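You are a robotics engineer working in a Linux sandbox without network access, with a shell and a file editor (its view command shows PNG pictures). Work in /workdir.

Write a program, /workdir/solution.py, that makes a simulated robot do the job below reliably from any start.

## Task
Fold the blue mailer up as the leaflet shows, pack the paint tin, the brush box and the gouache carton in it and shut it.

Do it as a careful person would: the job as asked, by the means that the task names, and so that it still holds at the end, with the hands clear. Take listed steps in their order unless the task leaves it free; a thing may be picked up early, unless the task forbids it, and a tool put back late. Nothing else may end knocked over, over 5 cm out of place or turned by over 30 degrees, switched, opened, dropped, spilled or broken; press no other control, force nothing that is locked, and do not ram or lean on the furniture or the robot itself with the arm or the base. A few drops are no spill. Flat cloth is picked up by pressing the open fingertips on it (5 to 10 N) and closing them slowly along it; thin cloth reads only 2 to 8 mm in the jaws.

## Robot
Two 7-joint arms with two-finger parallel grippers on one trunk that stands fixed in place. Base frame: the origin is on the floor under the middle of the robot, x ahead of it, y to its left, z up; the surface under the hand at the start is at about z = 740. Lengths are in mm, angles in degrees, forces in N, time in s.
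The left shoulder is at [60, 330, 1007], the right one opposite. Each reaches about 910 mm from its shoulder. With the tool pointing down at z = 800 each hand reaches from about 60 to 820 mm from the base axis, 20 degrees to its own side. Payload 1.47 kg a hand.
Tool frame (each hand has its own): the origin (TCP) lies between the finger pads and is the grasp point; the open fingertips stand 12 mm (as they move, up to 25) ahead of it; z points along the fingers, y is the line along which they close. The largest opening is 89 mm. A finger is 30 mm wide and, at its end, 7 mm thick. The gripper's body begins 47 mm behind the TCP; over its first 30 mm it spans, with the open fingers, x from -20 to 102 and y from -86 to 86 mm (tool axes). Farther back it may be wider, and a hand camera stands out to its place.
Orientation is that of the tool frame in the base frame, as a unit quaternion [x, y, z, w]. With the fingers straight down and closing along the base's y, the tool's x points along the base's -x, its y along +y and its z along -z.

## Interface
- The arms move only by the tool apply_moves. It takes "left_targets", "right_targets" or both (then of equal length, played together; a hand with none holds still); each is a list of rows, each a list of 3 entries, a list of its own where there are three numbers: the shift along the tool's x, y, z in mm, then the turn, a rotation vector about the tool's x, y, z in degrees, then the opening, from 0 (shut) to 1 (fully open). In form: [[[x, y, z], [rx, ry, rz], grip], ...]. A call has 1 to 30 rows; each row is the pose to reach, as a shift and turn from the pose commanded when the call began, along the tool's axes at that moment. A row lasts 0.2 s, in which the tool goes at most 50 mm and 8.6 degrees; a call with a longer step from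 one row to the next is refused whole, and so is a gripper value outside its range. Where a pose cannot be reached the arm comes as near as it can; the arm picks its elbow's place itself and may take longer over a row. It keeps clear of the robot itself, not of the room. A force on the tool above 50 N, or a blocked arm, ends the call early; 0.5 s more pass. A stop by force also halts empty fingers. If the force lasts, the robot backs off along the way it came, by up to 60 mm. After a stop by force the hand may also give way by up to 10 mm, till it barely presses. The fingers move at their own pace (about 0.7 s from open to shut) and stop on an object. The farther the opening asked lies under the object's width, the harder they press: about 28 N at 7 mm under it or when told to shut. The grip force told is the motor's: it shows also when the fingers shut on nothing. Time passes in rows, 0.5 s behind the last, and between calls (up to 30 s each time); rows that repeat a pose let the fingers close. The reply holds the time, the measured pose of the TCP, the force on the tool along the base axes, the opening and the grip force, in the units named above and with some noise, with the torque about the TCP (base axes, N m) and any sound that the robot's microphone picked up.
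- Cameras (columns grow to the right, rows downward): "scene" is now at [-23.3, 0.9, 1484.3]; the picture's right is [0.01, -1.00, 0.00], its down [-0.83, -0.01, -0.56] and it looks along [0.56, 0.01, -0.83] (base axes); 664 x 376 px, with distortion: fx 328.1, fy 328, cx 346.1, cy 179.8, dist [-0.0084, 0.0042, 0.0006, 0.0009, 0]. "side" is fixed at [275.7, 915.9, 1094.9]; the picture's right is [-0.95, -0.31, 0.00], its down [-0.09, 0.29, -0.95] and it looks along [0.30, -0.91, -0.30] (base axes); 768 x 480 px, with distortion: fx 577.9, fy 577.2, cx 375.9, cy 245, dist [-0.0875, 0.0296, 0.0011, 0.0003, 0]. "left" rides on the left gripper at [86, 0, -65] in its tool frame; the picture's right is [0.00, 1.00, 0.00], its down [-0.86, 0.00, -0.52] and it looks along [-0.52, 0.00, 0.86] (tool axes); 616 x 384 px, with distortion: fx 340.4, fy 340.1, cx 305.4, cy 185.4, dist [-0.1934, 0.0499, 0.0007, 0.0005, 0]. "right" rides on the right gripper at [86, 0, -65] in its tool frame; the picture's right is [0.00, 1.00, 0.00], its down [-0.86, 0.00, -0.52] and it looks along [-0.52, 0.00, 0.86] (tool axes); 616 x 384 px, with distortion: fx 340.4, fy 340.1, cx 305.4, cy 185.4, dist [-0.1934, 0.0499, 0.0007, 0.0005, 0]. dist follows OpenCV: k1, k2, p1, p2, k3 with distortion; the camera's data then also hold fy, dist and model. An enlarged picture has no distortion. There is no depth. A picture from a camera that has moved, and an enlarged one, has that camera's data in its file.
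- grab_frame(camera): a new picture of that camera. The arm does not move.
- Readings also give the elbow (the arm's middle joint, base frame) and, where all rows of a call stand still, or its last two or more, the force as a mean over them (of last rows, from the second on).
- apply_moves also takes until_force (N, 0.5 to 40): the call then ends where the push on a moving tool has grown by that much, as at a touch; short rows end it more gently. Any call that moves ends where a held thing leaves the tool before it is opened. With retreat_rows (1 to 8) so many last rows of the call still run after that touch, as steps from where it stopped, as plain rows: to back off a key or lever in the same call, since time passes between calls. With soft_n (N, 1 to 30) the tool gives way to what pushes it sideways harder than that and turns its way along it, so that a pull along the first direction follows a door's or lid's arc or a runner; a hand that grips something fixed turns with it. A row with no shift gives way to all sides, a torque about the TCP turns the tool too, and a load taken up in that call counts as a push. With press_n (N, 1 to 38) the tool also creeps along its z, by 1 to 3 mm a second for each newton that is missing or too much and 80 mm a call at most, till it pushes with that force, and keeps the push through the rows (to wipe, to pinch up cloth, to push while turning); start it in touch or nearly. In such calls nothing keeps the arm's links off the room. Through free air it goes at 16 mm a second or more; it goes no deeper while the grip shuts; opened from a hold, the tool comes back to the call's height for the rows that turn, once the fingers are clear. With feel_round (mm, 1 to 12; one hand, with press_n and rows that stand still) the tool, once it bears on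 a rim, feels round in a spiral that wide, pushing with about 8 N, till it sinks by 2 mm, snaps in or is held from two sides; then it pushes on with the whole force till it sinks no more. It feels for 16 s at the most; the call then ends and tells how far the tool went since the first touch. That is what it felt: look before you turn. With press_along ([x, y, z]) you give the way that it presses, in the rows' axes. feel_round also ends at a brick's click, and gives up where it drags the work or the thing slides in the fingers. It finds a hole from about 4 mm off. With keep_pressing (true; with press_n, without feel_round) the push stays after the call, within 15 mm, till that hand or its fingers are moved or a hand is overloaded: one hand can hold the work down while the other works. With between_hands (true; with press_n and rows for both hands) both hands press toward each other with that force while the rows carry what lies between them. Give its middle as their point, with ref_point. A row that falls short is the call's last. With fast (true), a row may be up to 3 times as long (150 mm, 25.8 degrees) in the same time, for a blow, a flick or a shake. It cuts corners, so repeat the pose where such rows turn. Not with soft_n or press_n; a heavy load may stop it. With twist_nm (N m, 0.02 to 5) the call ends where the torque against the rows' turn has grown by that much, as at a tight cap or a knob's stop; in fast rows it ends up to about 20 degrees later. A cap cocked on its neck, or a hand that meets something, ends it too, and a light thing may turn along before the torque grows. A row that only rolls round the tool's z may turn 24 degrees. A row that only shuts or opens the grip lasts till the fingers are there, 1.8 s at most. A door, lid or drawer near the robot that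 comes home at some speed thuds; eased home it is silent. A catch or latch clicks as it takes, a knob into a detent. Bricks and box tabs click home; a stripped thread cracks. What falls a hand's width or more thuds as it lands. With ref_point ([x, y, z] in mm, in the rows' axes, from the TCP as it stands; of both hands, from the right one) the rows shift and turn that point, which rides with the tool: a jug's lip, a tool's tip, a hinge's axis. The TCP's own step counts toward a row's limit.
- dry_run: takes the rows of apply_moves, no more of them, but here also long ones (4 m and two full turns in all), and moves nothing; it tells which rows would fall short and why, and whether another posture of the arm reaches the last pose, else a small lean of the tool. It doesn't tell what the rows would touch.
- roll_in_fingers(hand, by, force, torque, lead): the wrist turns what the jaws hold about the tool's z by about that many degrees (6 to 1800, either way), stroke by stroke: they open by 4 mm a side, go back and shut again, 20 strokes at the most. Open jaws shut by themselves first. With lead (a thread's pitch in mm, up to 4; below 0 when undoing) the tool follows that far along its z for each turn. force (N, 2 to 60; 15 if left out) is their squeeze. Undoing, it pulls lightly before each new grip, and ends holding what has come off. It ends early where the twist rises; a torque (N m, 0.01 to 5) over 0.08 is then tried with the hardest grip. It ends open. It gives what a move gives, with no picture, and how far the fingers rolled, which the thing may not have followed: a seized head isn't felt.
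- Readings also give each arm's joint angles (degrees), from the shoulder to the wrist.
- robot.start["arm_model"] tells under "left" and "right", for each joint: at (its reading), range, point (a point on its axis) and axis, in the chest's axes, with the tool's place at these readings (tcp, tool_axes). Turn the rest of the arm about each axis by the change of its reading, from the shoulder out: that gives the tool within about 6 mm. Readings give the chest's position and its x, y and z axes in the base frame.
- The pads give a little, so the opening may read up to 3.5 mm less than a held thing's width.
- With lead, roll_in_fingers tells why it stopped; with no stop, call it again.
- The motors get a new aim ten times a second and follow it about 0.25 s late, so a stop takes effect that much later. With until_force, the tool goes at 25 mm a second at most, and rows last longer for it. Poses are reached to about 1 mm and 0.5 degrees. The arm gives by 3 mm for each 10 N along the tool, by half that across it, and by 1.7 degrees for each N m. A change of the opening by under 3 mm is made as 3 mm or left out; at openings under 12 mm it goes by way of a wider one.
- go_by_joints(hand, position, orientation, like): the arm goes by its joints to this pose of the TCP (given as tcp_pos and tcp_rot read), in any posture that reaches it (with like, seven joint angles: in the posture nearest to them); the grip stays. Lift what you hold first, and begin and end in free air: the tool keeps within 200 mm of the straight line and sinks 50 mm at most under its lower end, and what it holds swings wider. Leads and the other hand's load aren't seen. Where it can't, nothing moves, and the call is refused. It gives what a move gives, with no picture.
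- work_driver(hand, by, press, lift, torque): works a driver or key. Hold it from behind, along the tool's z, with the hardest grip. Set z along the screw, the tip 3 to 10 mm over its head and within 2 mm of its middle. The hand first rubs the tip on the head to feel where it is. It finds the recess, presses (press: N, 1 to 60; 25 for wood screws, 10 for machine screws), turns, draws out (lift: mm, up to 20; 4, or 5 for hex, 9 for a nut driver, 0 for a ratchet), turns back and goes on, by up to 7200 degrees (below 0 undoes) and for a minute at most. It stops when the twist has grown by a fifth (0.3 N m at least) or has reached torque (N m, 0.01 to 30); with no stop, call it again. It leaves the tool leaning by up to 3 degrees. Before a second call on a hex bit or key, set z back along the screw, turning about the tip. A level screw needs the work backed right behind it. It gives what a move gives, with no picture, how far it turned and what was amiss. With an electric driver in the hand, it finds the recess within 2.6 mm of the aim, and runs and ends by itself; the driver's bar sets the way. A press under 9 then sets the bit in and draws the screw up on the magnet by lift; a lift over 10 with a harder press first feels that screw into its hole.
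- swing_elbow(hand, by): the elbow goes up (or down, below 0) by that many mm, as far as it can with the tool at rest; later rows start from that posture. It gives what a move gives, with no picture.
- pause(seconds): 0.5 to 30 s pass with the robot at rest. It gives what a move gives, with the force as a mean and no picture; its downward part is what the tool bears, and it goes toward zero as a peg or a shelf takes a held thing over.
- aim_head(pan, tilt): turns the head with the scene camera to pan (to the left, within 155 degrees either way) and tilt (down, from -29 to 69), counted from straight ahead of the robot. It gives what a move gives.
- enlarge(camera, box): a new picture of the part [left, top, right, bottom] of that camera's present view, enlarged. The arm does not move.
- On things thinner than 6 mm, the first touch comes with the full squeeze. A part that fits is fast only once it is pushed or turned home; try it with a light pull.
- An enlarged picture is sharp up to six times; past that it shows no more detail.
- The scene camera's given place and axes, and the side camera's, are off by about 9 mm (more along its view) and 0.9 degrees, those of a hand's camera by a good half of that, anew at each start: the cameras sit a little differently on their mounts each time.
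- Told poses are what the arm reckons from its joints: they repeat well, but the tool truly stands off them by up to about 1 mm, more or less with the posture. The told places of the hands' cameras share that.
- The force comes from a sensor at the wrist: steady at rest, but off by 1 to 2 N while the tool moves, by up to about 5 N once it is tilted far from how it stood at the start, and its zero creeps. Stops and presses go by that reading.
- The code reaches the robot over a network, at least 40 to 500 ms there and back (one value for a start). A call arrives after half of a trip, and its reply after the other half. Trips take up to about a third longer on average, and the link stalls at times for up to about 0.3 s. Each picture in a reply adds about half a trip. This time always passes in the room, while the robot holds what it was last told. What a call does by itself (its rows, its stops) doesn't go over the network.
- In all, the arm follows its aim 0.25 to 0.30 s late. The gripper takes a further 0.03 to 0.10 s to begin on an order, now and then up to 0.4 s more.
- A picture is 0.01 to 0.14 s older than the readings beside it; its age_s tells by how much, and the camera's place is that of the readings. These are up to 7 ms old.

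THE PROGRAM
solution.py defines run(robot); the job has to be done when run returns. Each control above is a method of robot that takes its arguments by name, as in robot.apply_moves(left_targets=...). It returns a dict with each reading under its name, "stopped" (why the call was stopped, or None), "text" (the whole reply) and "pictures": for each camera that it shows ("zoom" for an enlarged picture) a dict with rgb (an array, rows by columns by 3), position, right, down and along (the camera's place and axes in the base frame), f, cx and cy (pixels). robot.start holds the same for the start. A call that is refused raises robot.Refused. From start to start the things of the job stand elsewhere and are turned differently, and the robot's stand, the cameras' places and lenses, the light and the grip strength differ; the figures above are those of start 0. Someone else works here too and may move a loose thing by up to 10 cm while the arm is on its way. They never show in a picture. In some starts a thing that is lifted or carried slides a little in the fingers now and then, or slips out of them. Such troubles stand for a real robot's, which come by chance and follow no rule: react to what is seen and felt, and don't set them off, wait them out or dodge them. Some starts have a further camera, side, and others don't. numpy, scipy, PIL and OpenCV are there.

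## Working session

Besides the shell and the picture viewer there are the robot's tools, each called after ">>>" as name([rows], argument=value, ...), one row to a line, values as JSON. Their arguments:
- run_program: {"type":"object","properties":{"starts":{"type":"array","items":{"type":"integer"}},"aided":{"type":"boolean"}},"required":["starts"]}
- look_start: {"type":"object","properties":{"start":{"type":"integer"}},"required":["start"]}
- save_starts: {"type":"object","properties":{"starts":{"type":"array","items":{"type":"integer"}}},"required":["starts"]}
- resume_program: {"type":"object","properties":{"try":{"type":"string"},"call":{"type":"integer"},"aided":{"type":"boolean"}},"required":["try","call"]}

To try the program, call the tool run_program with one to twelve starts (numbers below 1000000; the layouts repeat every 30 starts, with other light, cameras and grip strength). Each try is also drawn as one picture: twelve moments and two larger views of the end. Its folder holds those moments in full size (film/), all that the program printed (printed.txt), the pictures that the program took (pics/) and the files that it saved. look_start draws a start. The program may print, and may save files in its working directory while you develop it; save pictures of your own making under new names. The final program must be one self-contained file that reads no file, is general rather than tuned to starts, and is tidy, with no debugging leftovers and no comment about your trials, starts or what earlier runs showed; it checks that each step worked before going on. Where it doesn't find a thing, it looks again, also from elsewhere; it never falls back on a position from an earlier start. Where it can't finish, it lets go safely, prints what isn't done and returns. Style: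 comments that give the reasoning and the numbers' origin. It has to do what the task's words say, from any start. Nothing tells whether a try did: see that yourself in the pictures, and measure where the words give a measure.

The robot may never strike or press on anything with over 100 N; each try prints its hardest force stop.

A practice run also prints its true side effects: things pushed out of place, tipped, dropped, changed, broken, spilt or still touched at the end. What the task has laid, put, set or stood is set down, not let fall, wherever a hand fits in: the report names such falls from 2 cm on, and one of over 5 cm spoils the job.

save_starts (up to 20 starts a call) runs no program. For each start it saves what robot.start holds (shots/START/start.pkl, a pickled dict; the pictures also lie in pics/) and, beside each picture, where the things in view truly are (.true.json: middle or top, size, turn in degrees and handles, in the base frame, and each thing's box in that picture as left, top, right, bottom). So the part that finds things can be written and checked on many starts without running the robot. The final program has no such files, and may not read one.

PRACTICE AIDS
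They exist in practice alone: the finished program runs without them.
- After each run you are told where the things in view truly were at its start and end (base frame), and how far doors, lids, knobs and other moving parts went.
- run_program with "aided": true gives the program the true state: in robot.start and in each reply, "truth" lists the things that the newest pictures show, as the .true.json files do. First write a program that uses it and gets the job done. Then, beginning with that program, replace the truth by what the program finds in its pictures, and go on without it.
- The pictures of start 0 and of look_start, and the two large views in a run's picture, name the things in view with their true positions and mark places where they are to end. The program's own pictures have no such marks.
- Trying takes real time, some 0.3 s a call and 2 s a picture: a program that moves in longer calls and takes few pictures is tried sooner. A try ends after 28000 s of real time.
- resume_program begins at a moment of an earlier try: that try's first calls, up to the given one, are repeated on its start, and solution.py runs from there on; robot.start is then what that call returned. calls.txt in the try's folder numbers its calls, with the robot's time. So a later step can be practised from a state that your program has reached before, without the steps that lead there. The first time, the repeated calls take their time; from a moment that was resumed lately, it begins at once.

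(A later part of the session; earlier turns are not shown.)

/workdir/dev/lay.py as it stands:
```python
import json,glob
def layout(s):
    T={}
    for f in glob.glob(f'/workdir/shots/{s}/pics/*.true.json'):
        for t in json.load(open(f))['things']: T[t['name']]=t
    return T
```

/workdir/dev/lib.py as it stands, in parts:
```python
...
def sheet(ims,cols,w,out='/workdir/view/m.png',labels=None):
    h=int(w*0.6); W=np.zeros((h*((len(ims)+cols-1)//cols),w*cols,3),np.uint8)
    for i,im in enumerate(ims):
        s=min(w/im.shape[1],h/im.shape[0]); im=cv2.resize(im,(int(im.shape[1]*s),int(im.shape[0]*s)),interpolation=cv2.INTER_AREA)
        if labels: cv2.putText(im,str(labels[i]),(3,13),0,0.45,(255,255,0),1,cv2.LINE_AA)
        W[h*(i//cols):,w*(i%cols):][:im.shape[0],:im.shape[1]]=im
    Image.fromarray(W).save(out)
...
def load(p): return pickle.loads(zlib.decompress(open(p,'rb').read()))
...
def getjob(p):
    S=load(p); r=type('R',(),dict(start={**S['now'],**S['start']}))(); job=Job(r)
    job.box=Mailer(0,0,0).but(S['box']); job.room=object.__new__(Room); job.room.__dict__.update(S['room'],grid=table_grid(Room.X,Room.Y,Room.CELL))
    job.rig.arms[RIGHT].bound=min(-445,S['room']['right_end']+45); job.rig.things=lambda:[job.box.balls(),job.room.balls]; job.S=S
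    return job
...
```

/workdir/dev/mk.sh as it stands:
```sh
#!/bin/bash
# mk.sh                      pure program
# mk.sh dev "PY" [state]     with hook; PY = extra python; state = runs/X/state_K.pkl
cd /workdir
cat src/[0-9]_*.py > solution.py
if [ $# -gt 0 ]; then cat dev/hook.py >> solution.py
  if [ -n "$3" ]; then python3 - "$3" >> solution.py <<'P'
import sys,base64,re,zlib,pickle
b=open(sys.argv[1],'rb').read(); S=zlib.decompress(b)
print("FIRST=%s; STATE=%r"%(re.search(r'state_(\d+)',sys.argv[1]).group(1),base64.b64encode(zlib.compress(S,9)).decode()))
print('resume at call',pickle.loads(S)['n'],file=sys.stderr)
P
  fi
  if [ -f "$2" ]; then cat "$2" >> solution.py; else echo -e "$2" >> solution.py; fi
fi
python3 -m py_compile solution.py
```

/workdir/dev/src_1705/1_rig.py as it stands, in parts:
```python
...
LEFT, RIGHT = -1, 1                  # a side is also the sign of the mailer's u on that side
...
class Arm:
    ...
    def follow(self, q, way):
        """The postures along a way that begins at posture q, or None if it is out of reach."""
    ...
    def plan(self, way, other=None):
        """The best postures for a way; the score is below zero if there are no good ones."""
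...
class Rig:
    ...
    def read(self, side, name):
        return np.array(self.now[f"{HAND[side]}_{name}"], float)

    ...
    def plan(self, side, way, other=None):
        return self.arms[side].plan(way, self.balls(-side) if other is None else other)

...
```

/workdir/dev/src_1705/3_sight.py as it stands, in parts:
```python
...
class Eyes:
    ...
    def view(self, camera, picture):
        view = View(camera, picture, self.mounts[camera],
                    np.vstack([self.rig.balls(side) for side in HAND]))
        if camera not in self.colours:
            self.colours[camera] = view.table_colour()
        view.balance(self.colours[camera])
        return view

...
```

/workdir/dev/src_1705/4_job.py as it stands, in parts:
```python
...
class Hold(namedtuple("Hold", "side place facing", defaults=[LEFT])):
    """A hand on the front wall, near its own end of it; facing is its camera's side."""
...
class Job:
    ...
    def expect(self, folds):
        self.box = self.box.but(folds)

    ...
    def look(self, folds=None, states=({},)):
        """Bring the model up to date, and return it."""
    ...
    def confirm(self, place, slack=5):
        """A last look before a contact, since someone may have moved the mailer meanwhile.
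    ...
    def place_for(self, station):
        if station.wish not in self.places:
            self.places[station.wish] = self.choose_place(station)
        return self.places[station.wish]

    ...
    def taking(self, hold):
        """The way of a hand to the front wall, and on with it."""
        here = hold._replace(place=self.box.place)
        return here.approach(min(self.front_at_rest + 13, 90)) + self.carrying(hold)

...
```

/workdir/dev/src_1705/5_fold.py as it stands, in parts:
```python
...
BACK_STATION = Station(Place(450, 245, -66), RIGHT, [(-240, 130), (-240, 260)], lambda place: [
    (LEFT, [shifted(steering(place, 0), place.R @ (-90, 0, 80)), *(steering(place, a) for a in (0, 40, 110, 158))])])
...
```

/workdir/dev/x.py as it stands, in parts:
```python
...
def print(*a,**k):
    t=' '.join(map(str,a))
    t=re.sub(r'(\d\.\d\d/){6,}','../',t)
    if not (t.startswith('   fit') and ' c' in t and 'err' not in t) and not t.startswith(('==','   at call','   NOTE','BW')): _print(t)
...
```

```bash
cd /workdir; ls runs/110_start138/pics | tr '\n' ' '; sed -n 45,75p runs/110_start138/calls.txt; cat src/3_sight.py
```

```text
000_left.json 000_left.png 000_right.json 000_right.png 000_scene.json 000_scene.png 000_side.json 000_side.png 001_scene.json 001_scene.png 007_scene.json 007_scene.png 008_zoom.json 008_zoom.png 012_left.json 012_left.png 016_left.json 016_left.png 019_left.json 019_left.png 021_scene.json 021_scene.png 023_zoom.json 023_zoom.png 031_zoom.json 031_zoom.png 068_zoom.json 068_zoom.png 069_zoom.json 069_zoom.png 073_zoom.json 073_zoom.png 079_zoom.json 079_zoom.png 083_zoom.json 083_zoom.png 089_zoom.json 089_zoom.png 093_zoom.json 093_zoom.png 098_zoom.json 098_zoom.png 102_zoom.json 102_zoom.png 108_zoom.json 108_zoom.png 112_zoom.json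 112_zoom.png 117_zoom.json 117_zoom.png 121_zoom.json 121_zoom.png 45 84.5 s apply_moves
46 91.4 s apply_moves
47 93.4 s apply_moves
48 95.2 s apply_moves
49 96.6 s apply_moves
50 102.3 s go_by_joints
51 103.5 s apply_moves
52 106.2 s go_by_joints
53 106.5 s enlarge
54 107.3 s enlarge
55 111.3 s go_by_joints
56 112.9 s apply_moves
57 113.2 s enlarge
58 114.7 s apply_moves
59 116.3 s apply_moves
60 117.6 s apply_moves
61 120.1 s go_by_joints
62 120.4 s enlarge
63 125.1 s go_by_joints
64 127.0 s apply_moves
65 127.3 s enlarge
66 129.0 s apply_moves
67 130.6 s apply_moves
68 131.8 s apply_moves
69 134.5 s go_by_joints
70 134.8 s enlarge
71 138.7 s go_by_joints
72 139.7 s apply_moves
73 140.0 s enlarge
74 141.7 s apply_moves
75 143.3 s apply_moves


# ------------------------------------------------------------------------------------- sight

def tint(rgb, colour):
    """How much of a colour there is: as an amount that mixes linearly at edges, and as a share.

    rgb is relative to the table's colour, which takes out the light and the camera's cast.  The
    share does not depend on shade; it is about 1 on the thing and about 0 elsewhere.
    """
    r, g, b = cv2.split(rgb)
    level = (r + g + b) / 3 + 0.03
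    if colour in ("white", "paper"):
        # Paper has 3 % less green than the table; where it is lit, it is a sixth brighter too.
        amount, hue = np.minimum(np.minimum(r, g), b), ((r + b) / 2 - g) / level
        if colour == "white":
            return amount, amount + np.clip(4 * hue, 0, 0.25)
        pale = np.clip((0.32 - np.abs(b - r) / level) / 0.14, 0, 1)        # unlike the wood and the card
        share = pale * np.clip(cv2.GaussianBlur(hue * pale, (0, 0), 1) / 0.025, 0, 1)
        return share, share
    amount, none, full = {"blue": (b - r, 0.1, 0.55), "red": (r - g, 0.25, 0.8),
                          "green": (g - (r + b) / 2, 0.04, 0.22)}[colour]
    return amount, np.clip((amount / level - none) / (full - none), 0, 1)


def sample(image, pixels, outside=0):
    pixels = pixels.astype(np.float32)
    return cv2.remap(image, pixels[..., 0], pixels[..., 1], cv2.INTER_LINEAR,
                     borderMode=cv2.BORDER_CONSTANT, borderValue=outside)


def table_grid(x, y, cell, z=TABLE):
    """A level grid of points over these ranges; rows run along x."""
    xs, ys = np.meshgrid(np.arange(*x, cell), np.arange(*y, cell), indexing="ij")
    return np.dstack([xs, ys, np.full(xs.shape, z)])


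class View:
    """A picture with its camera, and with what the robot itself hides in it marked."""

    def __init__(self, camera, picture, mount, robot_balls):
        self.camera = camera
        self.raw = picture["rgb"].astype(np.float32)
        self.told = (np.array(picture["position"], float),
                     np.column_stack([picture["right"], picture["down"], picture["along"]]))
        self.focal = vec(picture["f"], picture.get("fy", picture["f"]))
        self.centre = vec(picture["cx"], picture["cy"])
        self.lens = np.array(picture.get("dist", np.zeros(5)), float)
        self.remount(mount)
        rows, columns = self.raw.shape[:2]
        pixels = np.dstack(np.meshgrid(np.arange(1.5, columns, 4), np.arange(1.5, rows, 4)))
        flat = cv2.undistortPoints(((pixels - self.centre) / self.focal).reshape(-1, 1, 2), np.eye(3), self.lens)
        rays = at_height(flat[:, 0], 1).reshape(*pixels.shape[:2], 3) @ self.axes.T
        self.rays = rays / np.linalg.norm(rays, axis=2)[..., None]       # those of every fourth pixel
        self.open = np.pad(np.ones((rows - 6, columns - 6), np.float32), 3)       # 0 where unseen
        offsets = robot_balls[:, :3] - self.position
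        tangent = (offsets ** 2).sum(axis=1) - (robot_balls[:, 3] + 3) ** 2
        apart = tangent > 25 ** 2                     # leaves out the camera's own bracket
        self.ignore((self.rays @ offsets[apart].T > np.sqrt(tangent[apart])).any(axis=2))
        self.balance(vec(1, 1, 1))

    def ignore(self, rays):
        """Mark the parts of the picture that these rays pass as unseen."""
        self.open = self.open * cv2.resize(1 - rays.astype(np.float32), self.open.shape[::-1])

    def on_table(self):
        """Where the rays meet the plane of the table."""
        return self.position + self.rays * (TABLE - self.position[2]) / np.minimum(self.rays[..., 2:], -0.1)

    def remount(self, mount):
        """Correct the told camera by a shift and a turn along its own axes."""
        position, axes = self.told
        self.position = position + axes @ mount[:3]
        self.axes = axes @ Rotation.from_rotvec(np.radians(mount[3:])).as_matrix()

    def balance(self, table_colour):
        self.rgb = cv2.GaussianBlur(self.raw, (0, 0), 0.7) / table_colour.astype(np.float32)
        self.tints = {}

    def table_colour(self):
        """The commonest hue on the table top is the table's own."""
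        pixels = self.project(table_grid((400, 850), (-450, 550), 6))
        smooth = cv2.GaussianBlur(self.raw, (0, 0), 1.5)
        colours = sample(smooth, pixels)[sample(self.open, pixels) > 0.99] + 1
        r, g, b = np.log(colours).T
        hue = np.column_stack([(b - r) / 3, g - (r + b) / 2])
        # Whatever the cast, the blue card and the goods are far more colourful than the table.
        pale = (np.abs(hue[:, 0] + 0.05) < 0.13) & (np.abs(hue[:, 1] - 0.05) < 0.08)
        middle = np.median(hue[pale], axis=0)
        for reach in (0.06, 0.04, 0.03):
            near = np.linalg.norm(hue - middle, axis=1) < reach
            middle = hue[near].mean(axis=0)
        return np.median(colours[near], axis=0)

    def tint(self, colour):
        if colour not in self.tints:
            self.tints[colour] = tint(self.rgb, colour)
        return self.tints[colour]

    def depth(self, points):
        return np.maximum((points - self.position) @ self.axes[:, 2], 20)

    def project(self, points):
        xy = ((points - self.position) @ self.axes[:, :2]) / self.depth(points)[..., None]
        xy = np.clip(xy, -2.5, 2.5)
        x, y = xy[..., 0], xy[..., 1]
        k1, k2, p1, p2, k3 = self.lens
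        r2 = x * x + y * y
        radial = 1 + r2 * (k1 + r2 * (k2 + r2 * k3))
        bent = np.stack([x * radial + 2 * p1 * x * y + p2 * (r2 + 2 * x * x),
                         y * radial + 2 * p2 * x * y + p1 * (r2 + 2 * y * y)], axis=-1)
        return self.centre + self.focal * bent

    def shown(self, faces):
        """The indices of the faces turned to the camera."""
        found = []
        for i, face in enumerate(faces):
            n = len(face) // 3
            if np.cross(face[n] - face[0], face[2 * n] - face[0]) @ (self.position - face[0]) > 0:
                found.append(i)
        return found

    def silhouette(self, faces):
        mask = np.zeros(self.open.shape, np.uint8)
        for i in self.shown(faces):
            cv2.fillPoly(mask, [np.round(self.project(faces[i]) * 8).astype(np.int32)], 1, shift=3)
        return mask

    def hide(self, faces):
        """Mark what lies behind these faces as unseen."""
        self.open = self.open * (1 - cv2.dilate(self.silhouette(faces), np.ones((7, 7))))
        return self

    def rim(self, faces):
        """The pieces of the faces' outlines that bound the silhouette and are in plain view.

        Returns the indices of each piece's two ends among all points, and its outward normal.
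        """
        firsts = np.cumsum([0] + [len(face) for face in faces])
        pairs = [np.column_stack([index, np.roll(index, -1)]) for index in
                 (np.arange(firsts[i], firsts[i + 1]) for i in self.shown(faces))]
        pairs = np.vstack(pairs + [np.zeros((0, 2), int)])
        ends = self.project(np.vstack(faces))[pairs]
        middle, along = ends.mean(axis=1), ends[:, 1] - ends[:, 0]
        length = np.linalg.norm(along, axis=1)
        normal = along[:, ::-1] * (-1, 1) / np.maximum(length, 1e-6)[:, None]
        if not len(pairs):
            return pairs, normal
        mask = self.silhouette(faces).astype(np.float32)
        probe = middle[:, None] + normal[:, None] * vec(-3, 2, 4, 7)[:, None]
        inside = sample(mask, probe)
        keep = ((length > 1.5) & (inside[:, 0] > 0.5) & (inside[:, 1:].max(axis=1) < 0.5)
                & (sample(self.open, probe).min(axis=1) > 0.99))
        return pairs[keep], normal[keep]

    def edges(self, colour, pixels, normals, reach):
        """How far along each normal the colour ends, in pixels; NaN where it does not."""
        amount, share = self.tint(colour)
        offsets = np.arange(-reach - 3, reach + 3.1, 0.5)
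        line = pixels[:, None] + normals[:, None] * offsets[:, None]
        aside = 1.5 * normals[:, None, ::-1] * (-1, 1)
        amount, share = (sum(sample(image, line + k * aside) for k in (-1, 0, 1)) / 3
                         for image in (amount, share))
        fall = amount[:, 4:-8] - amount[:, 8:-4]
        sound = ((share[:, :-12] - share[:, 12:] > (0.1 if colour == "white" else 0.4))
                 & (sample(self.open, line)[:, 6:-6] > 0.99))
        offsets = offsets[6:-6]
        best = np.argmax(fall * sound * np.exp(-(offsets / reach) ** 2 / 2), axis=1)
        rows = np.arange(len(best))[:, None]
        near = np.clip(best[:, None] + np.arange(-3, 4), 0, len(offsets) - 1)
        weight = np.maximum(fall[rows, near] - fall[rows, best[:, None]] / 2, 0) + 1e-9
        found = (weight * offsets[near]).sum(axis=1) / weight.sum(axis=1)
        return np.where(sound[rows[:, 0], best] & (fall[rows[:, 0], best] > 0.02), found, np.nan)


Fit = namedtuple("Fit", "body support doubt")

NEAR, FAR, VERY_FAR = (4, 3, 2.5, 2.5), (12, 8, 5, 3, 2.5, 2.5), (25, 20, 12, 8, 5, 3, 2.5, 2.5)
MOUNT_SPREAD = vec(8, 8, 8, 0.8, 0.8, 0.8)      # how far a camera may sit off its told place


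def fit(body, views, spread, reaches, mounts=None):
    """Move a body's outline onto the edges of its colour, by robust least squares.

    spread gives the values that may change, each with how far it is likely to be off.  reaches
    are the mm within which edges are sought, round by round.  With mounts, those cameras'
    corrections are fitted too, in place.  The result tells the share of the outline that lies on
    an edge, and how uncertain each value is.
    """
    names, cameras = list(spread), list(mounts or ())
    scale = np.concatenate([[spread[name] for name in names]] + [MOUNT_SPREAD for _ in cameras])
    values = expected = np.concatenate([[body[name] for name in names]] + [mounts[camera] for camera in cameras])

    def pixels(values):
        faces = body.but(dict(zip(names, values))).faces()
        points = np.vstack(faces)
        for view in views:
            if view.camera in cameras:
                view.remount(values[len(names) + 6 * cameras.index(view.camera):][:6])
        return faces, points, [view.project(points) for view in views]

    for reach in reaches:
        nudged = [pixels(values + 0.01 * row)[2] for row in np.eye(len(values))]
        faces, points, now = pixels(values)
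        slopes, misses = [np.zeros((0, len(values)))], [np.zeros(0)]
        for k, view in enumerate(views):
            pairs, normals = view.rim(faces)
            if len(pairs):
                middle = now[k][pairs].mean(axis=1)
                size = view.depth(points[pairs[:, 0]]) / view.focal[0]          # mm per pixel
                found = view.edges(body.colour, middle, normals, max(3, round(reach / np.median(size))))
                moves = [((other[k][pairs].mean(axis=1) - middle) * normals).sum(axis=1) for other in nudged]
                misses.append(found * size)
                slopes.append(np.array(moves).T * size[:, None] / 0.01)
        slopes, misses = np.vstack(slopes), np.concatenate(misses)
        seen = ~np.isnan(misses)
        A, b, step = slopes[seen], misses[seen], np.zeros(len(values))
        for _ in range(4):
            # Neighbouring pieces share their errors, so each counts as good to 2 mm only.
            weight = (1 + ((b - A @ step) / (reach / 3)) ** 2) ** -2 / 2 ** 2
            normal = A.T @ (A * weight[:, None]) + np.diag(scale ** -2.0)
            step = np.linalg.solve(normal, A.T @ (weight * b) + (expected - values) / scale ** 2)
        values = values + step
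    pixels(values)
    for i, camera in enumerate(cameras):
        mounts[camera] = values[len(names) + 6 * i:][:6]
    support = (np.abs(b - A @ step) < 1.8).sum() / max(len(misses), 20)
    doubt = dict(zip(names, np.sqrt(np.diag(np.linalg.inv(normal)))))
    return Fit(body.but(dict(zip(names, values))), support, doubt)


def search(body, view, x, y, turns, allowed=None):
    """The place within these ranges, at one of these yaws, where the body's colour matches best.

    Picture and silhouette are both laid flat on the table, where a shift of the body is nearly a
    shift of its silhouette.  Returns the body there, and its contrast with the band round it.
    """
    small = isinstance(body, Good)
    cell, half = (2, 100) if small else (4, 480)
    z = body["z"] + body.height / 2 if small else TABLE
    pixels = view.project(table_grid((x[0] - half, x[1] + half), (y[0] - half, y[1] + half), cell, z))
    known = sample(view.open, pixels)
    share = sample(view.tint(body.colour)[1], pixels) * known
    stencil = view.project(table_grid((body["x"] - half, body["x"] + half),
                                      (body["y"] - half, body["y"] + half), cell, z))
    best = (-1, body)
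    for yaw in turns:
        inner = sample(view.silhouette(body.but(dict(yaw=yaw)).faces()).astype(np.float32), stencil)
        band = cv2.dilate(inner, np.ones((9, 9))) - inner
        means = []
        for mask in (inner, band):
            count = cv2.matchTemplate(known, mask, cv2.TM_CCORR)
            means.append(cv2.matchTemplate(share, mask, cv2.TM_CCORR) / np.maximum(count, 1))
            means.append(count / max(mask.sum(), 1))
        # What is mostly hidden must not win on the strength of a small part.
        score = (means[0] - means[2]) * np.minimum(1, 1.5 * np.minimum(means[1], means[3]))
        centres = table_grid((x[0], x[1] + 2 * cell), (y[0], y[1] + 2 * cell), cell)
        if allowed:
            score = score * allowed(centres[:score.shape[0], :score.shape[1]])
        i, j = np.unravel_index(np.argmax(score), score.shape)
        if score[i, j] > best[0]:
            best = (score[i, j], body.but(dict(x=centres[i, j, 0], y=centres[i, j, 1], yaw=float(yaw))))
    return best[1], best[0]


def cover(body, view):
    """The area within a body's silhouette that has its colour, less the area that has not (mm2)."""
    inside = view.silhouette(body.faces()) > 0
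    size = view.depth(body.place.origin) / view.focal[0]
    return ((2 * view.tint(body.colour)[1][inside] - 1) * view.open[inside]).sum() * size ** 2


def scan(start, view, spread):
    """Try each of the spread's values over a wide range, for what covers most of the colour.

    A panel that is hidden or seen edge on can always pick up 100 mm2 or so of stray colour, so a
    large change has to gain twice that.
    """
    body, steps = start, np.linspace(-3, 3, 19)
    for name in list(spread) * 2:
        tries = [body.but({name: start[name] + spread[name] * step}) for step in steps]
        price = 40 * steps ** 2 + 200 * (np.abs(spread[name] * steps) > 7)
        body = tries[np.argmax([cover(other, view) for other in tries] - price)]
    return body


class Room:
    """The table top from the head camera: where it ends, and what else stands on it."""

    CELL, X, Y = 5, (100, 1300), (-800, 1000)

    def __init__(self, views, box):
        self.grid = table_grid(self.X, self.Y, self.CELL)
        shown, bare, blue, card = np.zeros((4, *self.grid.shape[:2]), bool)
        for view in views:               # the arms hide other parts in each
            pixels = view.project(self.grid)
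            r, g, b = cv2.split(np.log(sample(cv2.GaussianBlur(view.rgb, (0, 0), 1.2), pixels) + 0.01))
            seen = sample(view.open, pixels) > 0.99
            shown |= seen
            # Shadows shift the table's hue between blue and red, but leave its green.
            bare |= seen & (np.abs(b - r) < 0.25) & (np.abs(g - (r + b) / 2 - 0.01) < 0.037)
            blue |= seen & (sample(view.tint("blue")[1], pixels) > 0.3)
            card |= sample(view.silhouette(box.faces()).astype(np.float32), pixels) > 0
        bare = cv2.morphologyEx(bare.astype(np.uint8), cv2.MORPH_OPEN, np.ones((5, 5)))
        card = cv2.dilate(card.astype(np.uint8), np.ones((5, 5)))
        # The leaflet has pictures of the mailer, which must not be taken for its parts.
        blue = cv2.morphologyEx(blue * (1 - (bare | card)), cv2.MORPH_OPEN, np.ones((2, 2)))
        self.blue = cv2.dilate(blue, np.ones((5, 5)))
        _, labels, sizes, _ = cv2.connectedComponentsWithStats(bare | card)
        top = bare * (labels == 1 + np.argmax(sizes[1:, cv2.CC_STAT_AREA]))
        table = cv2.fillConvexPoly(np.zeros_like(top), cv2.convexHull(cv2.findNonZero(top)), 1)
        # A table leg can pass for its top, so the near edge is the line that most columns agree on.
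        columns = np.flatnonzero(top.sum(axis=0) > 40)
        slope, row = theilslopes(np.argmax((top | card)[:, columns], axis=0), columns, method="joint")[:2]
        table[np.arange(table.shape[0])[:, None] < row + slope * np.arange(table.shape[1])] = 0
        self.inside = self.CELL * (cv2.distanceTransform(table, cv2.DIST_L2, 5)
                                   - cv2.distanceTransform(1 - table, cv2.DIST_L2, 5))
        # Shadows on the wall can pass for table, so the nearer estimates of its right end count.
        self.right_end = self.Y[0] + self.CELL * np.percentile(np.argmax(table[65:130], axis=1), 75)
        taken = shown & (self.inside > 20) & (bare == 0) & (card == 0)
        self.taken = cv2.morphologyEx(taken.astype(np.uint8), cv2.MORPH_OPEN, np.ones((7, 7)))
        self.free = self.CELL * (cv2.distanceTransform(1 - self.taken, cv2.DIST_L2, 5)
                                 - cv2.distanceTransform(self.taken, cv2.DIST_L2, 5))
        # One picture tells no heights: what hides the table's far edge is taken to be tall.
        count, labels = cv2.connectedComponents(self.taken)
        far = (self.inside < 30) & (self.grid[..., 0] > 800)
        tall = np.isin(labels, [label for label in range(1, count) if (far & (labels == label)).sum() > 40])
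        self.low = (self.inside > 0) & (cv2.dilate(tall.astype(np.uint8), np.ones((9, 9))) == 0)
        points = self.grid[::8, ::8]
        self.balls = np.vstack([at_height(points[cells[::8, ::8] > 0] + UP * w, 30)
                                for cells, top in ((self.taken, 60), (tall, 420)) for w in range(0, top + 1, 60)])

    def lookup(self, image, points):
        cells = np.round((points[..., :2] - (self.X[0], self.Y[0])) / self.CELL).astype(int)
        cells = np.clip(cells, 0, np.array(image.shape) - 1)
        return image[cells[..., 0], cells[..., 1]]


def viewpoint(target, azimuth, lean, distance):
    """The hand that shows its camera a target, from that side and leaning away by so much.

    The camera looks 31 degrees inward from the tool's z.  The fingers fill the foot of its
    picture, so the target is put 12 degrees above the middle.
    """
    out = vec(cos(azimuth), sin(azimuth), 0)
    camera = target + distance * (out * sin(19 + lean) + UP * cos(19 + lean))
    return BASE.pose(BASE.local(camera), -out * sin(lean) - UP * cos(lean), out, None, HAND_CAMERA)


class Eyes:
    """Takes pictures, with each camera's mounting error and colour cast taken out."""

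    def __init__(self, rig):
        self.rig = rig
        self.mounts = {camera: np.zeros(6) for camera in ("scene", "left", "right")}
        self.colours = {}
        self.head = None                  # the head camera's whole view, to aim enlargements by

    def view(self, camera, picture):
        view = View(camera, picture, self.mounts[camera],
                    np.vstack([self.rig.balls(side) for side in HAND]))
        if camera not in self.colours:
            self.colours[camera] = view.table_colour()
        view.balance(self.colours[camera])
        return view

    def grab(self, camera):
        view = self.view(camera, self.rig.call("grab_frame", camera=camera)["pictures"][camera])
        if camera == "scene":
            self.head = view
        return view

    def close_up(self, points, margin=45):
        """The head camera's view of these points, enlarged."""
        self.head.remount(self.mounts["scene"])
        pixels = self.head.project(points)
        size = vec(*self.head.raw.shape[1::-1])
        low, high = pixels.min(axis=0), pixels.max(axis=0)
        margin *= self.head.focal[0] / self.head.depth(points).mean()
        half = size * np.clip(((high - low + 2 * margin) / size).max(), 0.2, 0.99) / 2
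        middle = np.clip((low + high) / 2, half, size - half)
        box = [int(c) for c in (*(middle - half), *(middle + half))]
        return self.view("scene", self.rig.call("enlarge", camera="scene", box=box)["pictures"]["zoom"])
```

```bash
cd /workdir; python3 - <<'P'
exec(open('dev/lib.py').read())
ims=[np.array(Image.open(f'runs/110_start138/pics/{n}.png').convert('RGB')) for n in ('021_scene','069_zoom','073_zoom','083_zoom')]
sheet(ims,2,700,labels=['21','69','73','83'])
P
cat runs/110_start138/pics/073_zoom.json; cat runs/110_start138/calls.txt | wc -l
```

```text
{"position": [-21.5, 4.3, 1486.6], "right": [0.0528, -0.9986, 0.0], "down": [-0.8078, -0.0427, -0.588], "along": [0.5871, 0.0311, -0.8089], "f": 848.0, "cx": 451.4, "cy": 204.3, "age_s": 0.043}101
```

View /workdir/view/m.png

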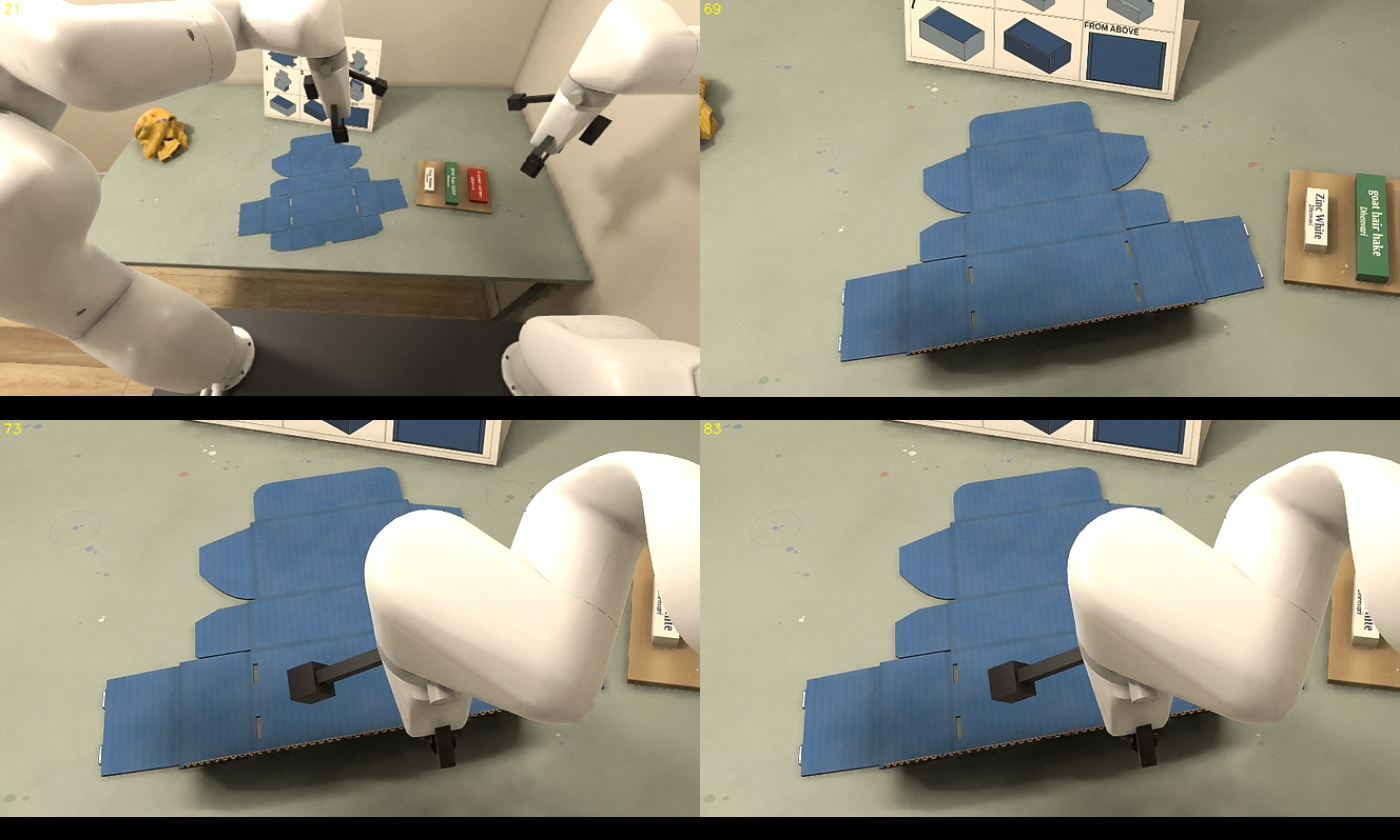

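```bash
cd /workdir; cp solution.py dev/pure_1705.py; dev/mk.sh dev "VERB=1; LAST=3; TRIES=1"
```

```text
(no output)
```

>>> run_program(starts=[138], aided=true)

```text
start 138: the program ran to its end; ended at 178 s after 81 calls; force stops 0; side effects: kit mailer front is still touched; picture: runs/111_start138/film.png
truly, at the start (base frame, mm): blue mailer middle [471.0, 166.0, 741.0], turned -76.0 degrees; paint tin middle [552.0, -297.0, 757.0], turned 174.0 degrees; blue mailer inside top [475.0, 167.0, 743.0], turned -76.0 degrees; brush box middle [560.0, -219.0, 757.0], turned 174.0 degrees; gouache carton middle [567.0, -153.0, 757.0], turned 174.0 degrees; goods board middle [559.0, -227.0, 744.0], turned 174.0 degrees; blue mailer right inner wall middle [522.0, -41.0, 741.0], turned to 0.0 degrees (shut 90.0, open 0.0); blue mailer right wall top middle [513.0, -4.0, 741.0], turned to 0.0 degrees (shut 90.0, open 0.0); blue mailer front wall middle [378.0, 144.0, 741.0], turned to 0.0 degrees (shut 90.0, open 0.0); blue mailer left front ear middle [348.0, 268.0, 741.0], turned to -0.0 degrees (shut 90.0, open 0.0); blue mailer left outer wall middle [438.0, 300.0, 741.0], turned to 0.0 degrees (shut 90.0, open 0.0); blue mailer right front ear middle [409.0, 20.0, 741.0], turned to -0.0 degrees (shut 90.0, open 0.0); blue mailer left wall top middle [429.0, 337.0, 741.0], turned to 0.0 degrees (shut 90.0, open 0.0); blue mailer right outer wall middle [504.0, 32.0, 741.0], turned to 0.0 degrees (shut 90.0, open 0.0); blue mailer back wall middle [564.0, 189.0, 741.0], turned to -0.0 degrees (shut 90.0, open 0.0); blue mailer left back ear middle [532.0, 313.0, 741.0], turned to 0.0 degrees (shut 90.0, open 0.0)
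truly, at the end (base frame, mm): blue mailer middle [450.0, 246.0, 743.0], turned -65.0 degrees; paint tin middle [552.0, -297.0, 757.0], turned 174.0 degrees; blue mailer inside top [454.0, 247.0, 744.0], turned -65.0 degrees; brush box middle [560.0, -219.0, 757.0], turned 174.0 degrees; gouache carton middle [567.0, -153.0, 757.0], turned 174.0 degrees; blue mailer right front ear middle [447.0, 103.0, 774.0], turned to -0.1 degrees (shut 90.0, open 0.0); blue mailer front wall middle [394.0, 219.0, 777.0], turned to 89.2 degrees (shut 90.0, open 0.0); blue mailer right outer wall middle [508.0, 120.0, 742.0], turned to 1.0 degrees (shut 90.0, open 0.0); blue mailer left lid wing middle [479.0, 386.0, 871.0], turned to -2.6 degrees (shut 90.0, open 0.0); blue mailer right wall top middle [523.0, 86.0, 742.0], turned to -0.0 degrees (shut 90.0, open 0.0); blue mailer back wall middle [508.0, 271.0, 778.0], turned to 87.1 degrees (shut 90.0, open 0.0); blue mailer right back ear middle [571.0, 164.0, 774.0], turned to -28.4 degrees (shut 90.0, open 0.0); blue mailer left back ear middle [468.0, 390.0, 777.0], turned to -28.4 degrees (shut 90.0, open 0.0); blue mailer left inner wall middle [362.0, 439.0, 746.0], turned to -0.0 degrees (shut 90.0, open 0.0); blue mailer right lid wing middle [576.0, 172.0, 868.0], turned to 0.1 degrees (shut 90.0, open 0.0); blue mailer lid middle [527.0, 279.0, 869.0], turned to -14.9 degrees (shut 90.0, open 0.0)
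truly, parts that move: blue mailer right inner wall turns from 90 (shut) to 0 (open) degrees: 0 at the start, 0 to 0 on the way, 0 at the end; blue mailer right wall top turns from 90 (shut) to 0 (open) degrees: 0 at the start, 0 to 0 on the way, -0 at the end; blue mailer front wall turns from 90 (shut) to 0 (open) degrees: 0 at the start, 0 to 105.5 on the way, 89.2 at the end; blue mailer left front ear turns from 90 (shut) to 0 (open) degrees: -0 at the start, -0.1 to -0 on the way, -0.1 at the end; blue mailer left outer wall turns from 90 (shut) to 0 (open) degrees: 0 at the start, 0 to 0.9 on the way, 0 at the end; blue mailer right front ear turns from 90 (shut) to 0 (open) degrees: -0 at the start, -0.1 to -0 on the way, -0.1 at the end; blue mailer left wall top turns from 90 (shut) to 0 (open) degrees: 0 at the start, 0 to 0 on the way, -0 at the end; blue mailer right outer wall turns from 90 (shut) to 0 (open) degrees: 0 at the start, 0 to 1.1 on the way, 1 at the end
   WALL 2 -45
   fit 6 s0.41 c963 (459,155,-76) e(-12,-11,0)
   fit 18 s0.98 c1062 (472,166,-76) e(1,-0,-0)
== 0 finding the mailer n=18 t=30 
   fit 19 s0.96 c1062 (472,166,-76) e(1,-0,-0) front=1/0?
   fit 19 s0.96 c1062 (472,166,-76) e(1,-0,-0) front=1/0?
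   fit 25 s0.95 c189 (472,166,-76) e(1,-0,-0)
   fit 25 s0.95 c189 (472,166,-76) e(1,-0,-0)
   fit 53 s0.73 c831 (470,165,-76) e(1,-1,-0) front=60/59
   fit 53 s0.75 c832 (470,165,-76) e(1,-1,-0) front=67/59
== 1 olding up the front wall n=53 t=108 
   fit 54 s0.73 c830 (470,165,-76) e(1,-1,-0) front=68/59 back=-1/0? lid=1/-0? LW=0/0
   fit 54 s0.72 c836 (473,166,-76) e(4,0,-0) front=68/59 back=-4/0? lid=4/-0? LW=1/0
   fit 57 s0.83 c441 (475,167,-76) e(6,1,0) front=68/59
   fit 57 s0.83 c441 (475,167,-76) e(6,1,0) front=68/59
   fit 61 s0.96 c553 (454,245,-66) e(2,-1,-0)
   fit 61 s0.96 c553 (454,245,-66) e(2,-1,-0)
   fit 62 s0.96 c553 (454,245,-66) e(2,-1,-0) LW=1/0? back=-1/-0 lid=2/-0?
   fit 62 s0.96 c553 (454,245,-66) e(2,-1,-0) LW=1/0? back=-1/-0 lid=2/-0?
   fit 81 s0.89 c670 (454,243,-66) e(4,-3,-1)t1 back=87/87 lid=-16/-15 LW=-1/-3
   fit 81 s0.89 c670 (454,243,-66) e(4,-3,-1)t1 back=87/87 lid=-16/-15 LW=-1/-3
== 2 folding up the back wall n=81 t=177 
The mailer is folded, packed and shut.
BW=87 FW=89 LBE=-28 LLW=-3 RBE=-28 lid=-15
```

```bash
cd /workdir; cat dev/vl.py; python3 dev/vl.py 111_start138 18 53 54 57; sed -n 1,151p src/2_bodies.py
```

```text
exec(open('/workdir/dev/lib.py').read())
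# vl.py run n n n ...   overlays of saved looks
d=sorted(glob.glob(f'/workdir/runs/{sys.argv[1]}*'))[0]; ims=[]; L=[]
for n in sys.argv[2:]:
    D,V,p,f=getlook(f'{d}/look_{int(n):03d}.pkl'); ims+=[overlay(v,f,2,True) for v in V]; L+=[n]*len(V)
c=1 if len(ims)==1 else 2 if len(ims)<5 else 3
sheet(ims,c,{1:900,2:700,3:560}[c],labels=L)


# -------------------------------------------------------------------- the mailer and the goods
# All sizes were measured on rectified pictures of the flat die-cut and of the goods.

CARD = 3.0
MID = CARD / 2           # the creases lie in the middle of the card
HALF_U, HALF_V = 102.5, 61.5     # from the middle of the base to its creases
WALL = 68.5              # the height of the front and back walls
EAR_U = 99.3             # the ears' creases
LID = 117.0              # the lid's depth
WING_U = 91.7            # the creases of the lid's wings
RIM = 72.5               # the top of a locked side wall
SIDE_WALL = 9.5          # and its thickness


def die_cut():
    """name: (parent, a point of its crease, the way out from the crease, its flat outline)."""
    def whole(half):
        return half + [(-u, v) for u, v in half[::-1]]

    cut = {
        "base": (None, None, None, whole([(102.5, -61.5), (102.5, 61.5)])),
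        "front": ("base", (0, -HALF_V), (0, -1),
                  whole([(0.1, -119), (8, -122.3), (11, -130), (100, -130), (100, -61.5)])),
        "back": ("base", (0, HALF_V), (0, 1), whole([(100, 61.5), (100, 130)])),
        "lid": ("back", (0, HALF_V + WALL), (0, 1), whole([(92.3, 130), (92.3, 247)])),
        "flap": ("lid", (0, HALF_V + WALL + LID), (0, 1),
                 whole([(86.5, 247), (86.5, 291), (81.5, 303.5), (69, 309)]))}
    ear = [(99.3, 64.3), (153, 64.8), (156.2, 68), (156.2, 112.7), (131.7, 125.6), (99.3, 127.7)]
    wing = [(91.7, 132), (99.5, 133), (109.5, 137), (123.5, 147), (133.5, 158), (150.5, 183),
            (150.5, 220.4), (91.7, 241)]
    for side, hand in HAND.items():
        for name, parent, u, outline in (
                ("front ear", "front", EAR_U, [(u, -v) for u, v in ear]),
                ("back ear", "back", EAR_U, ear),
                ("wing", "lid", WING_U, wing),
                ("outer wall", "base", HALF_U, [(102.5, -62.3), (172, -62.3), (172, 62.3), (102.5, 62.3)]),
                ("wall top", f"{hand} outer wall", 172, [(172, -58.8), (178.7, -58.5), (178.7, 58.5), (172, 58.8)]),
                ("inner wall", f"{hand} wall top", 178.7, [(178.7, -58.5), (244.5, -55), (244.5, 55), (178.7, 58.5)])):
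            cut[f"{hand} {name}"] = (parent, (side * u, 0), (side, 0), [(side * u, v) for u, v in outline])
    return cut


def ring(corners, spacing):
    """Points round an outline, anticlockwise and at most that far apart."""
    corners = np.array(corners, float)
    if cv2.contourArea(corners.astype(np.float32), oriented=True) < 0:
        corners = corners[::-1]
    return np.vstack([np.linspace(a, b, math.ceil(np.linalg.norm(b - a) / spacing), endpoint=False)
                      for a, b in zip(corners, np.roll(corners, -1, axis=0))])


def at_height(points, w):
    return np.column_stack([points, np.full(len(points), w)])


class Body:
    """Something to be found in pictures: a colour, and faces that depend on named values."""

    def __init__(self, **values):
        self.values = values

    def __getitem__(self, name):
        return self.values[name]

    def but(self, changes):
        """A copy with some values changed."""
        copy = object.__new__(type(self))
        copy.__dict__ = {**self.__dict__, "values": {**self.values, **changes}}
        return copy

    @property
    def place(self):
        return Place(self["x"], self["y"], self["yaw"])

    def at(self, place):
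        return self.but(dict(x=place.x, y=place.y, yaw=place.yaw))


class Mailer(Body):
    """Stiff panels joined by creases.  A panel's value is its fold, toward the inside."""

    colour = "blue"
    CUT = die_cut()
    CREASES = [name for name in CUT if name != "base"]
    RINGS = {name: ring(panel[3], 9) for name, panel in CUT.items()}

    def __init__(self, x, y, yaw):
        super().__init__(x=x, y=y, yaw=yaw, **dict.fromkeys(self.CREASES, 0.0))

    def panels(self):
        """name: (R, t) that carry the flat panel to where it is."""
        place = self.place
        found = {"base": (place.R, place.origin)}
        for name, (parent, point, out, _) in self.CUT.items():
            if parent:
                R, t = found[parent]
                fold, crease = turned(vec(out[1], -out[0], 0), self[name]), vec(*point, MID)
                found[name] = (R @ fold, t + R @ (crease - fold @ crease))
        return found

    def faces(self, names=CUT):
        """Both faces of each panel, anticlockwise as seen from outside; the cut edges are brown."""
        return [face @ R.T + t for name, (R, t) in self.panels().items() if name in names
                for face in (at_height(self.RINGS[name], CARD), at_height(self.RINGS[name][::-1], 0))]

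    def outline(self):
        return np.vstack([face[::2] for face in self.faces()[::2]])

    def balls(self):
        middles = [face.mean(axis=0) for face in self.faces()[::2]]
        return at_height(np.vstack([self.outline(), middles]), 5)

    @property
    def slope(self):
        """The lid's direction: 0 is straight back, 90 upright and 180 shut."""
        return self["back"] + self["lid"]


class Good(Body):
    """A flat block.  z is the height of its middle, and sides tells whether more than its top
    shows its colour.  Rounded edges make it look smaller all round."""

    def __init__(self, name, colour, length, width, height, rounding=0.3):
        super().__init__(x=0.0, y=0.0, z=TABLE + height / 2, yaw=0.0, pitch=0.0, roll=0.0, sides=colour != "white")
        self.name, self.top_colour = name, colour
        self.length, self.width, self.height = length, width, height
        self.shape = []
        half = vec(length, width, height) / 2 - rounding
        for axis in (2, 0, 1):
            i, j = (axis + 1) % 3, (axis + 2) % 3
            flat = ring([(-half[i], -half[j]), (half[i], -half[j]), (half[i], half[j]), (-half[i], half[j])], 5)
            for sign in (1, -1):
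                self.shape.append(np.roll(at_height(flat[::sign], sign * half[axis]), i, axis=1))

    @property
    def colour(self):
        return "paper" if self["sides"] and self.top_colour == "white" else self.top_colour

    @property
    def middle(self):
        return vec(self["x"], self["y"], self["z"])

    @property
    def axes(self):
        """Along its length, across its width and out of its top, as columns."""
        return Rotation.from_euler("ZYX", [self["yaw"], self["pitch"], self["roll"]], degrees=True).as_matrix()

    def faces(self):
        return [face @ self.axes.T + self.middle for face in self.shape[:6 if self["sides"] else 1]]
```

View /workdir/view/m.png

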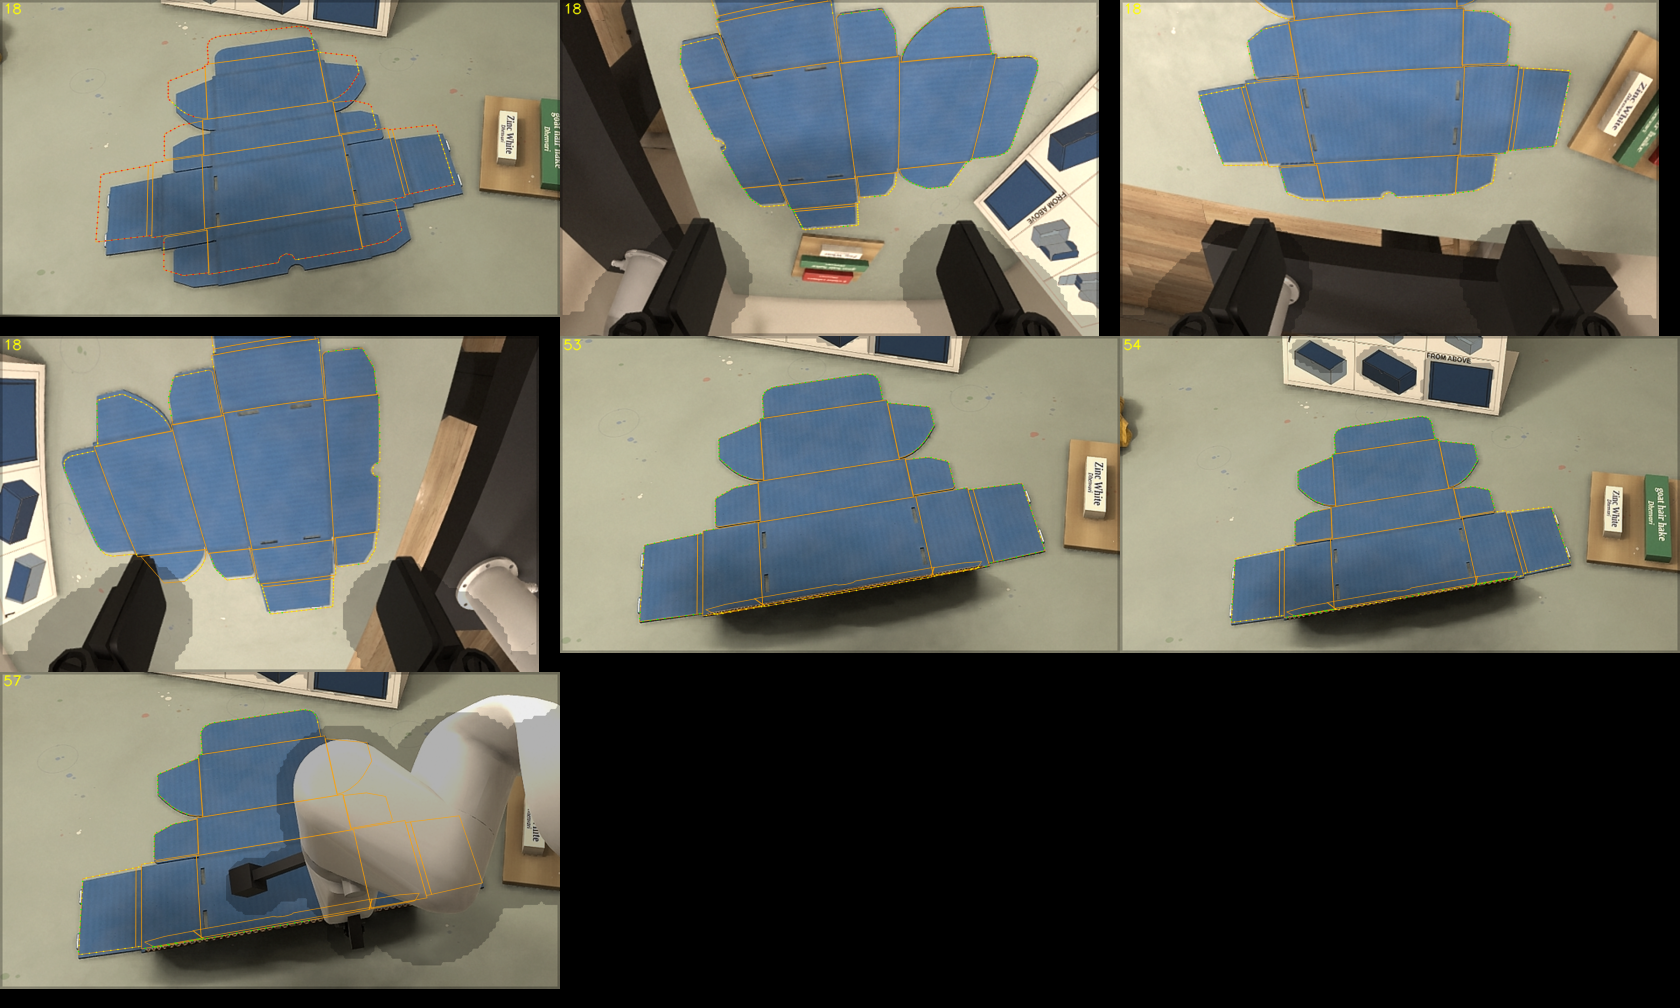

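```bash
cd /workdir; export OMP_NUM_THREADS=1; cat > dev/r138.py <<'P'
exec(open('/workdir/dev/lib.py').read())
job=getjob('runs/111_start138/state_1.pkl'); S=job.S; job.eyes.mounts=S['mounts']; job.eyes.colours=S['colours']
parked={k:v for k,v in job.rig.now.items()}
def pic(n):
    d=json.load(open(f'runs/110_start138/pics/{n:03d}_zoom.json')); d['rgb']=np.array(Image.open(f'runs/110_start138/pics/{n:03d}_zoom.png').convert('RGB')); return d
def use(n): job.eyes.close_up=lambda *a: job.eyes.view('scene',pic(n))
def show(t,b,s=''): print(t,f"({b['x']:.1f},{b['y']:.1f},{b['yaw']:.1f})",{k:round(b[k],1) for k in b.CREASES if b[k]},s)
_m=job.match; last=[]
def m(*a): r=_m(*a); last[:]=[r[1]]; return r
job.match=m
job.expect({'front':58}); use(68); show('68',job.look({'front':20}),last[0].support)
folds = {"back": 10, "lid": 10, "left wing": 15}
states = [{"back": back, "lid": lid, "left back ear": ears, "right back ear": ears} for back, lid, ears in ((0, 0, 0), (42, 28, 0), (80, -4, -5), (86, -14, -26))]
for a,b in ((69,73),(79,83),(89,93),(98,102),(108,112),(117,121)):
    job.rig.now=dict(parked); use(a); show(a,job.look(folds,states),last[0].support); place=job.box.place
    way=job.taking(Hold(RIGHT,job.place_for(BACK_STATION))); arm=job.rig.arms[RIGHT]; q=arm.follow(job.rig.plan(RIGHT,way).postures[0],way[:2])[-1]
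    job.rig.now.update({'right_joint angles':q,'right_opening':60}); use(b)
    try: job.confirm(place); r='ok'
    except Trouble: r='MOVED'
    show(f'   {b} {r}',last[0].body,last[0].support)
P
python3 dev/r138.py; grep -n "confirm(" src/*.py
```

```text
68 (470.3,165.2,-76.1) {'front': np.float64(66.2)} 0.7333333333333333
69 (470.3,165.2,-76.1) {'front': np.float64(66.2), 'back': np.float64(-0.6), 'lid': np.float64(1.0), 'left wing': np.float64(0.2)} 0.7162162162162162
   73 MOVED (475.9,166.7,-75.8) {'front': np.float64(66.2), 'back': np.float64(-2.9), 'lid': np.float64(2.5), 'left wing': np.float64(-1.0)} 0.7803030303030303
79 (474.1,166.3,-76.0) {'front': np.float64(66.8), 'back': np.float64(-4.4), 'lid': np.float64(5.3), 'left wing': np.float64(0.6)} 0.7066666666666667
   83 ok (475.9,166.9,-75.8) {'front': np.float64(66.7), 'back': np.float64(-5.6), 'lid': np.float64(6.4), 'left wing': np.float64(0.7)} 0.8244274809160306
89 (475.7,166.7,-76.0) {'front': np.float64(66.2), 'back': np.float64(-6.1), 'lid': np.float64(7.1), 'left wing': np.float64(0.8)} 0.7668161434977578
   93 ok (476.0,166.9,-75.8) {'front': np.float64(65.9), 'back': np.float64(-6.0), 'lid': np.float64(6.9), 'left wing': np.float64(0.9)} 0.8359375
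98 (475.2,166.5,-76.0) {'front': np.float64(66.0), 'back': np.float64(-5.5), 'lid': np.float64(6.5), 'left wing': np.float64(0.7)} 0.7792792792792793
   102 ok (475.9,167.0,-75.8) {'front': np.float64(65.8), 'back': np.float64(-5.9), 'lid': np.float64(6.8), 'left wing': np.float64(0.9)} 0.8203125
108 (474.6,166.4,-76.0) {'front': np.float64(66.4), 'back': np.float64(-4.9), 'lid': np.float64(5.8), 'left wing': np.float64(0.7)} 0.7782805429864253
   112 ok (475.9,166.9,-75.8) {'front': np.float64(66.2), 'back': np.float64(-5.8), 'lid': np.float64(6.6), 'left wing': np.float64(0.8)} 0.8320610687022901
117 (474.9,166.5,-76.0) {'front': np.float64(66.6), 'back': np.float64(-5.2), 'lid': np.float64(6.2), 'left wing': np.float64(0.7)} 0.7831858407079646
   121 ok (475.9,166.9,-75.8) {'front': np.float64(66.5), 'back': np.float64(-5.9), 'lid': np.float64(6.7), 'left wing': np.float64(0.8)} 0.8294573643410853
src/4_job.py:128:    def confirm(self, place, slack=5):
src/4_job.py:229:        self.confirm(place)
src/4_job.py:241:        self.confirm(hold.place, 12)             # it may have shifted a little in the fingers
src/4_job.py:276:        self.confirm(start)
src/5_fold.py:96:    job.confirm(place)
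src/5_fold.py:154:    job.confirm(place)
src/6_pack.py:224:        job.confirm(place)
src/6_pack.py:289:    job.confirm(place)
src/6_pack.py:352:    job.confirm(place)
src/6_pack.py:415:    job.confirm(place)
```

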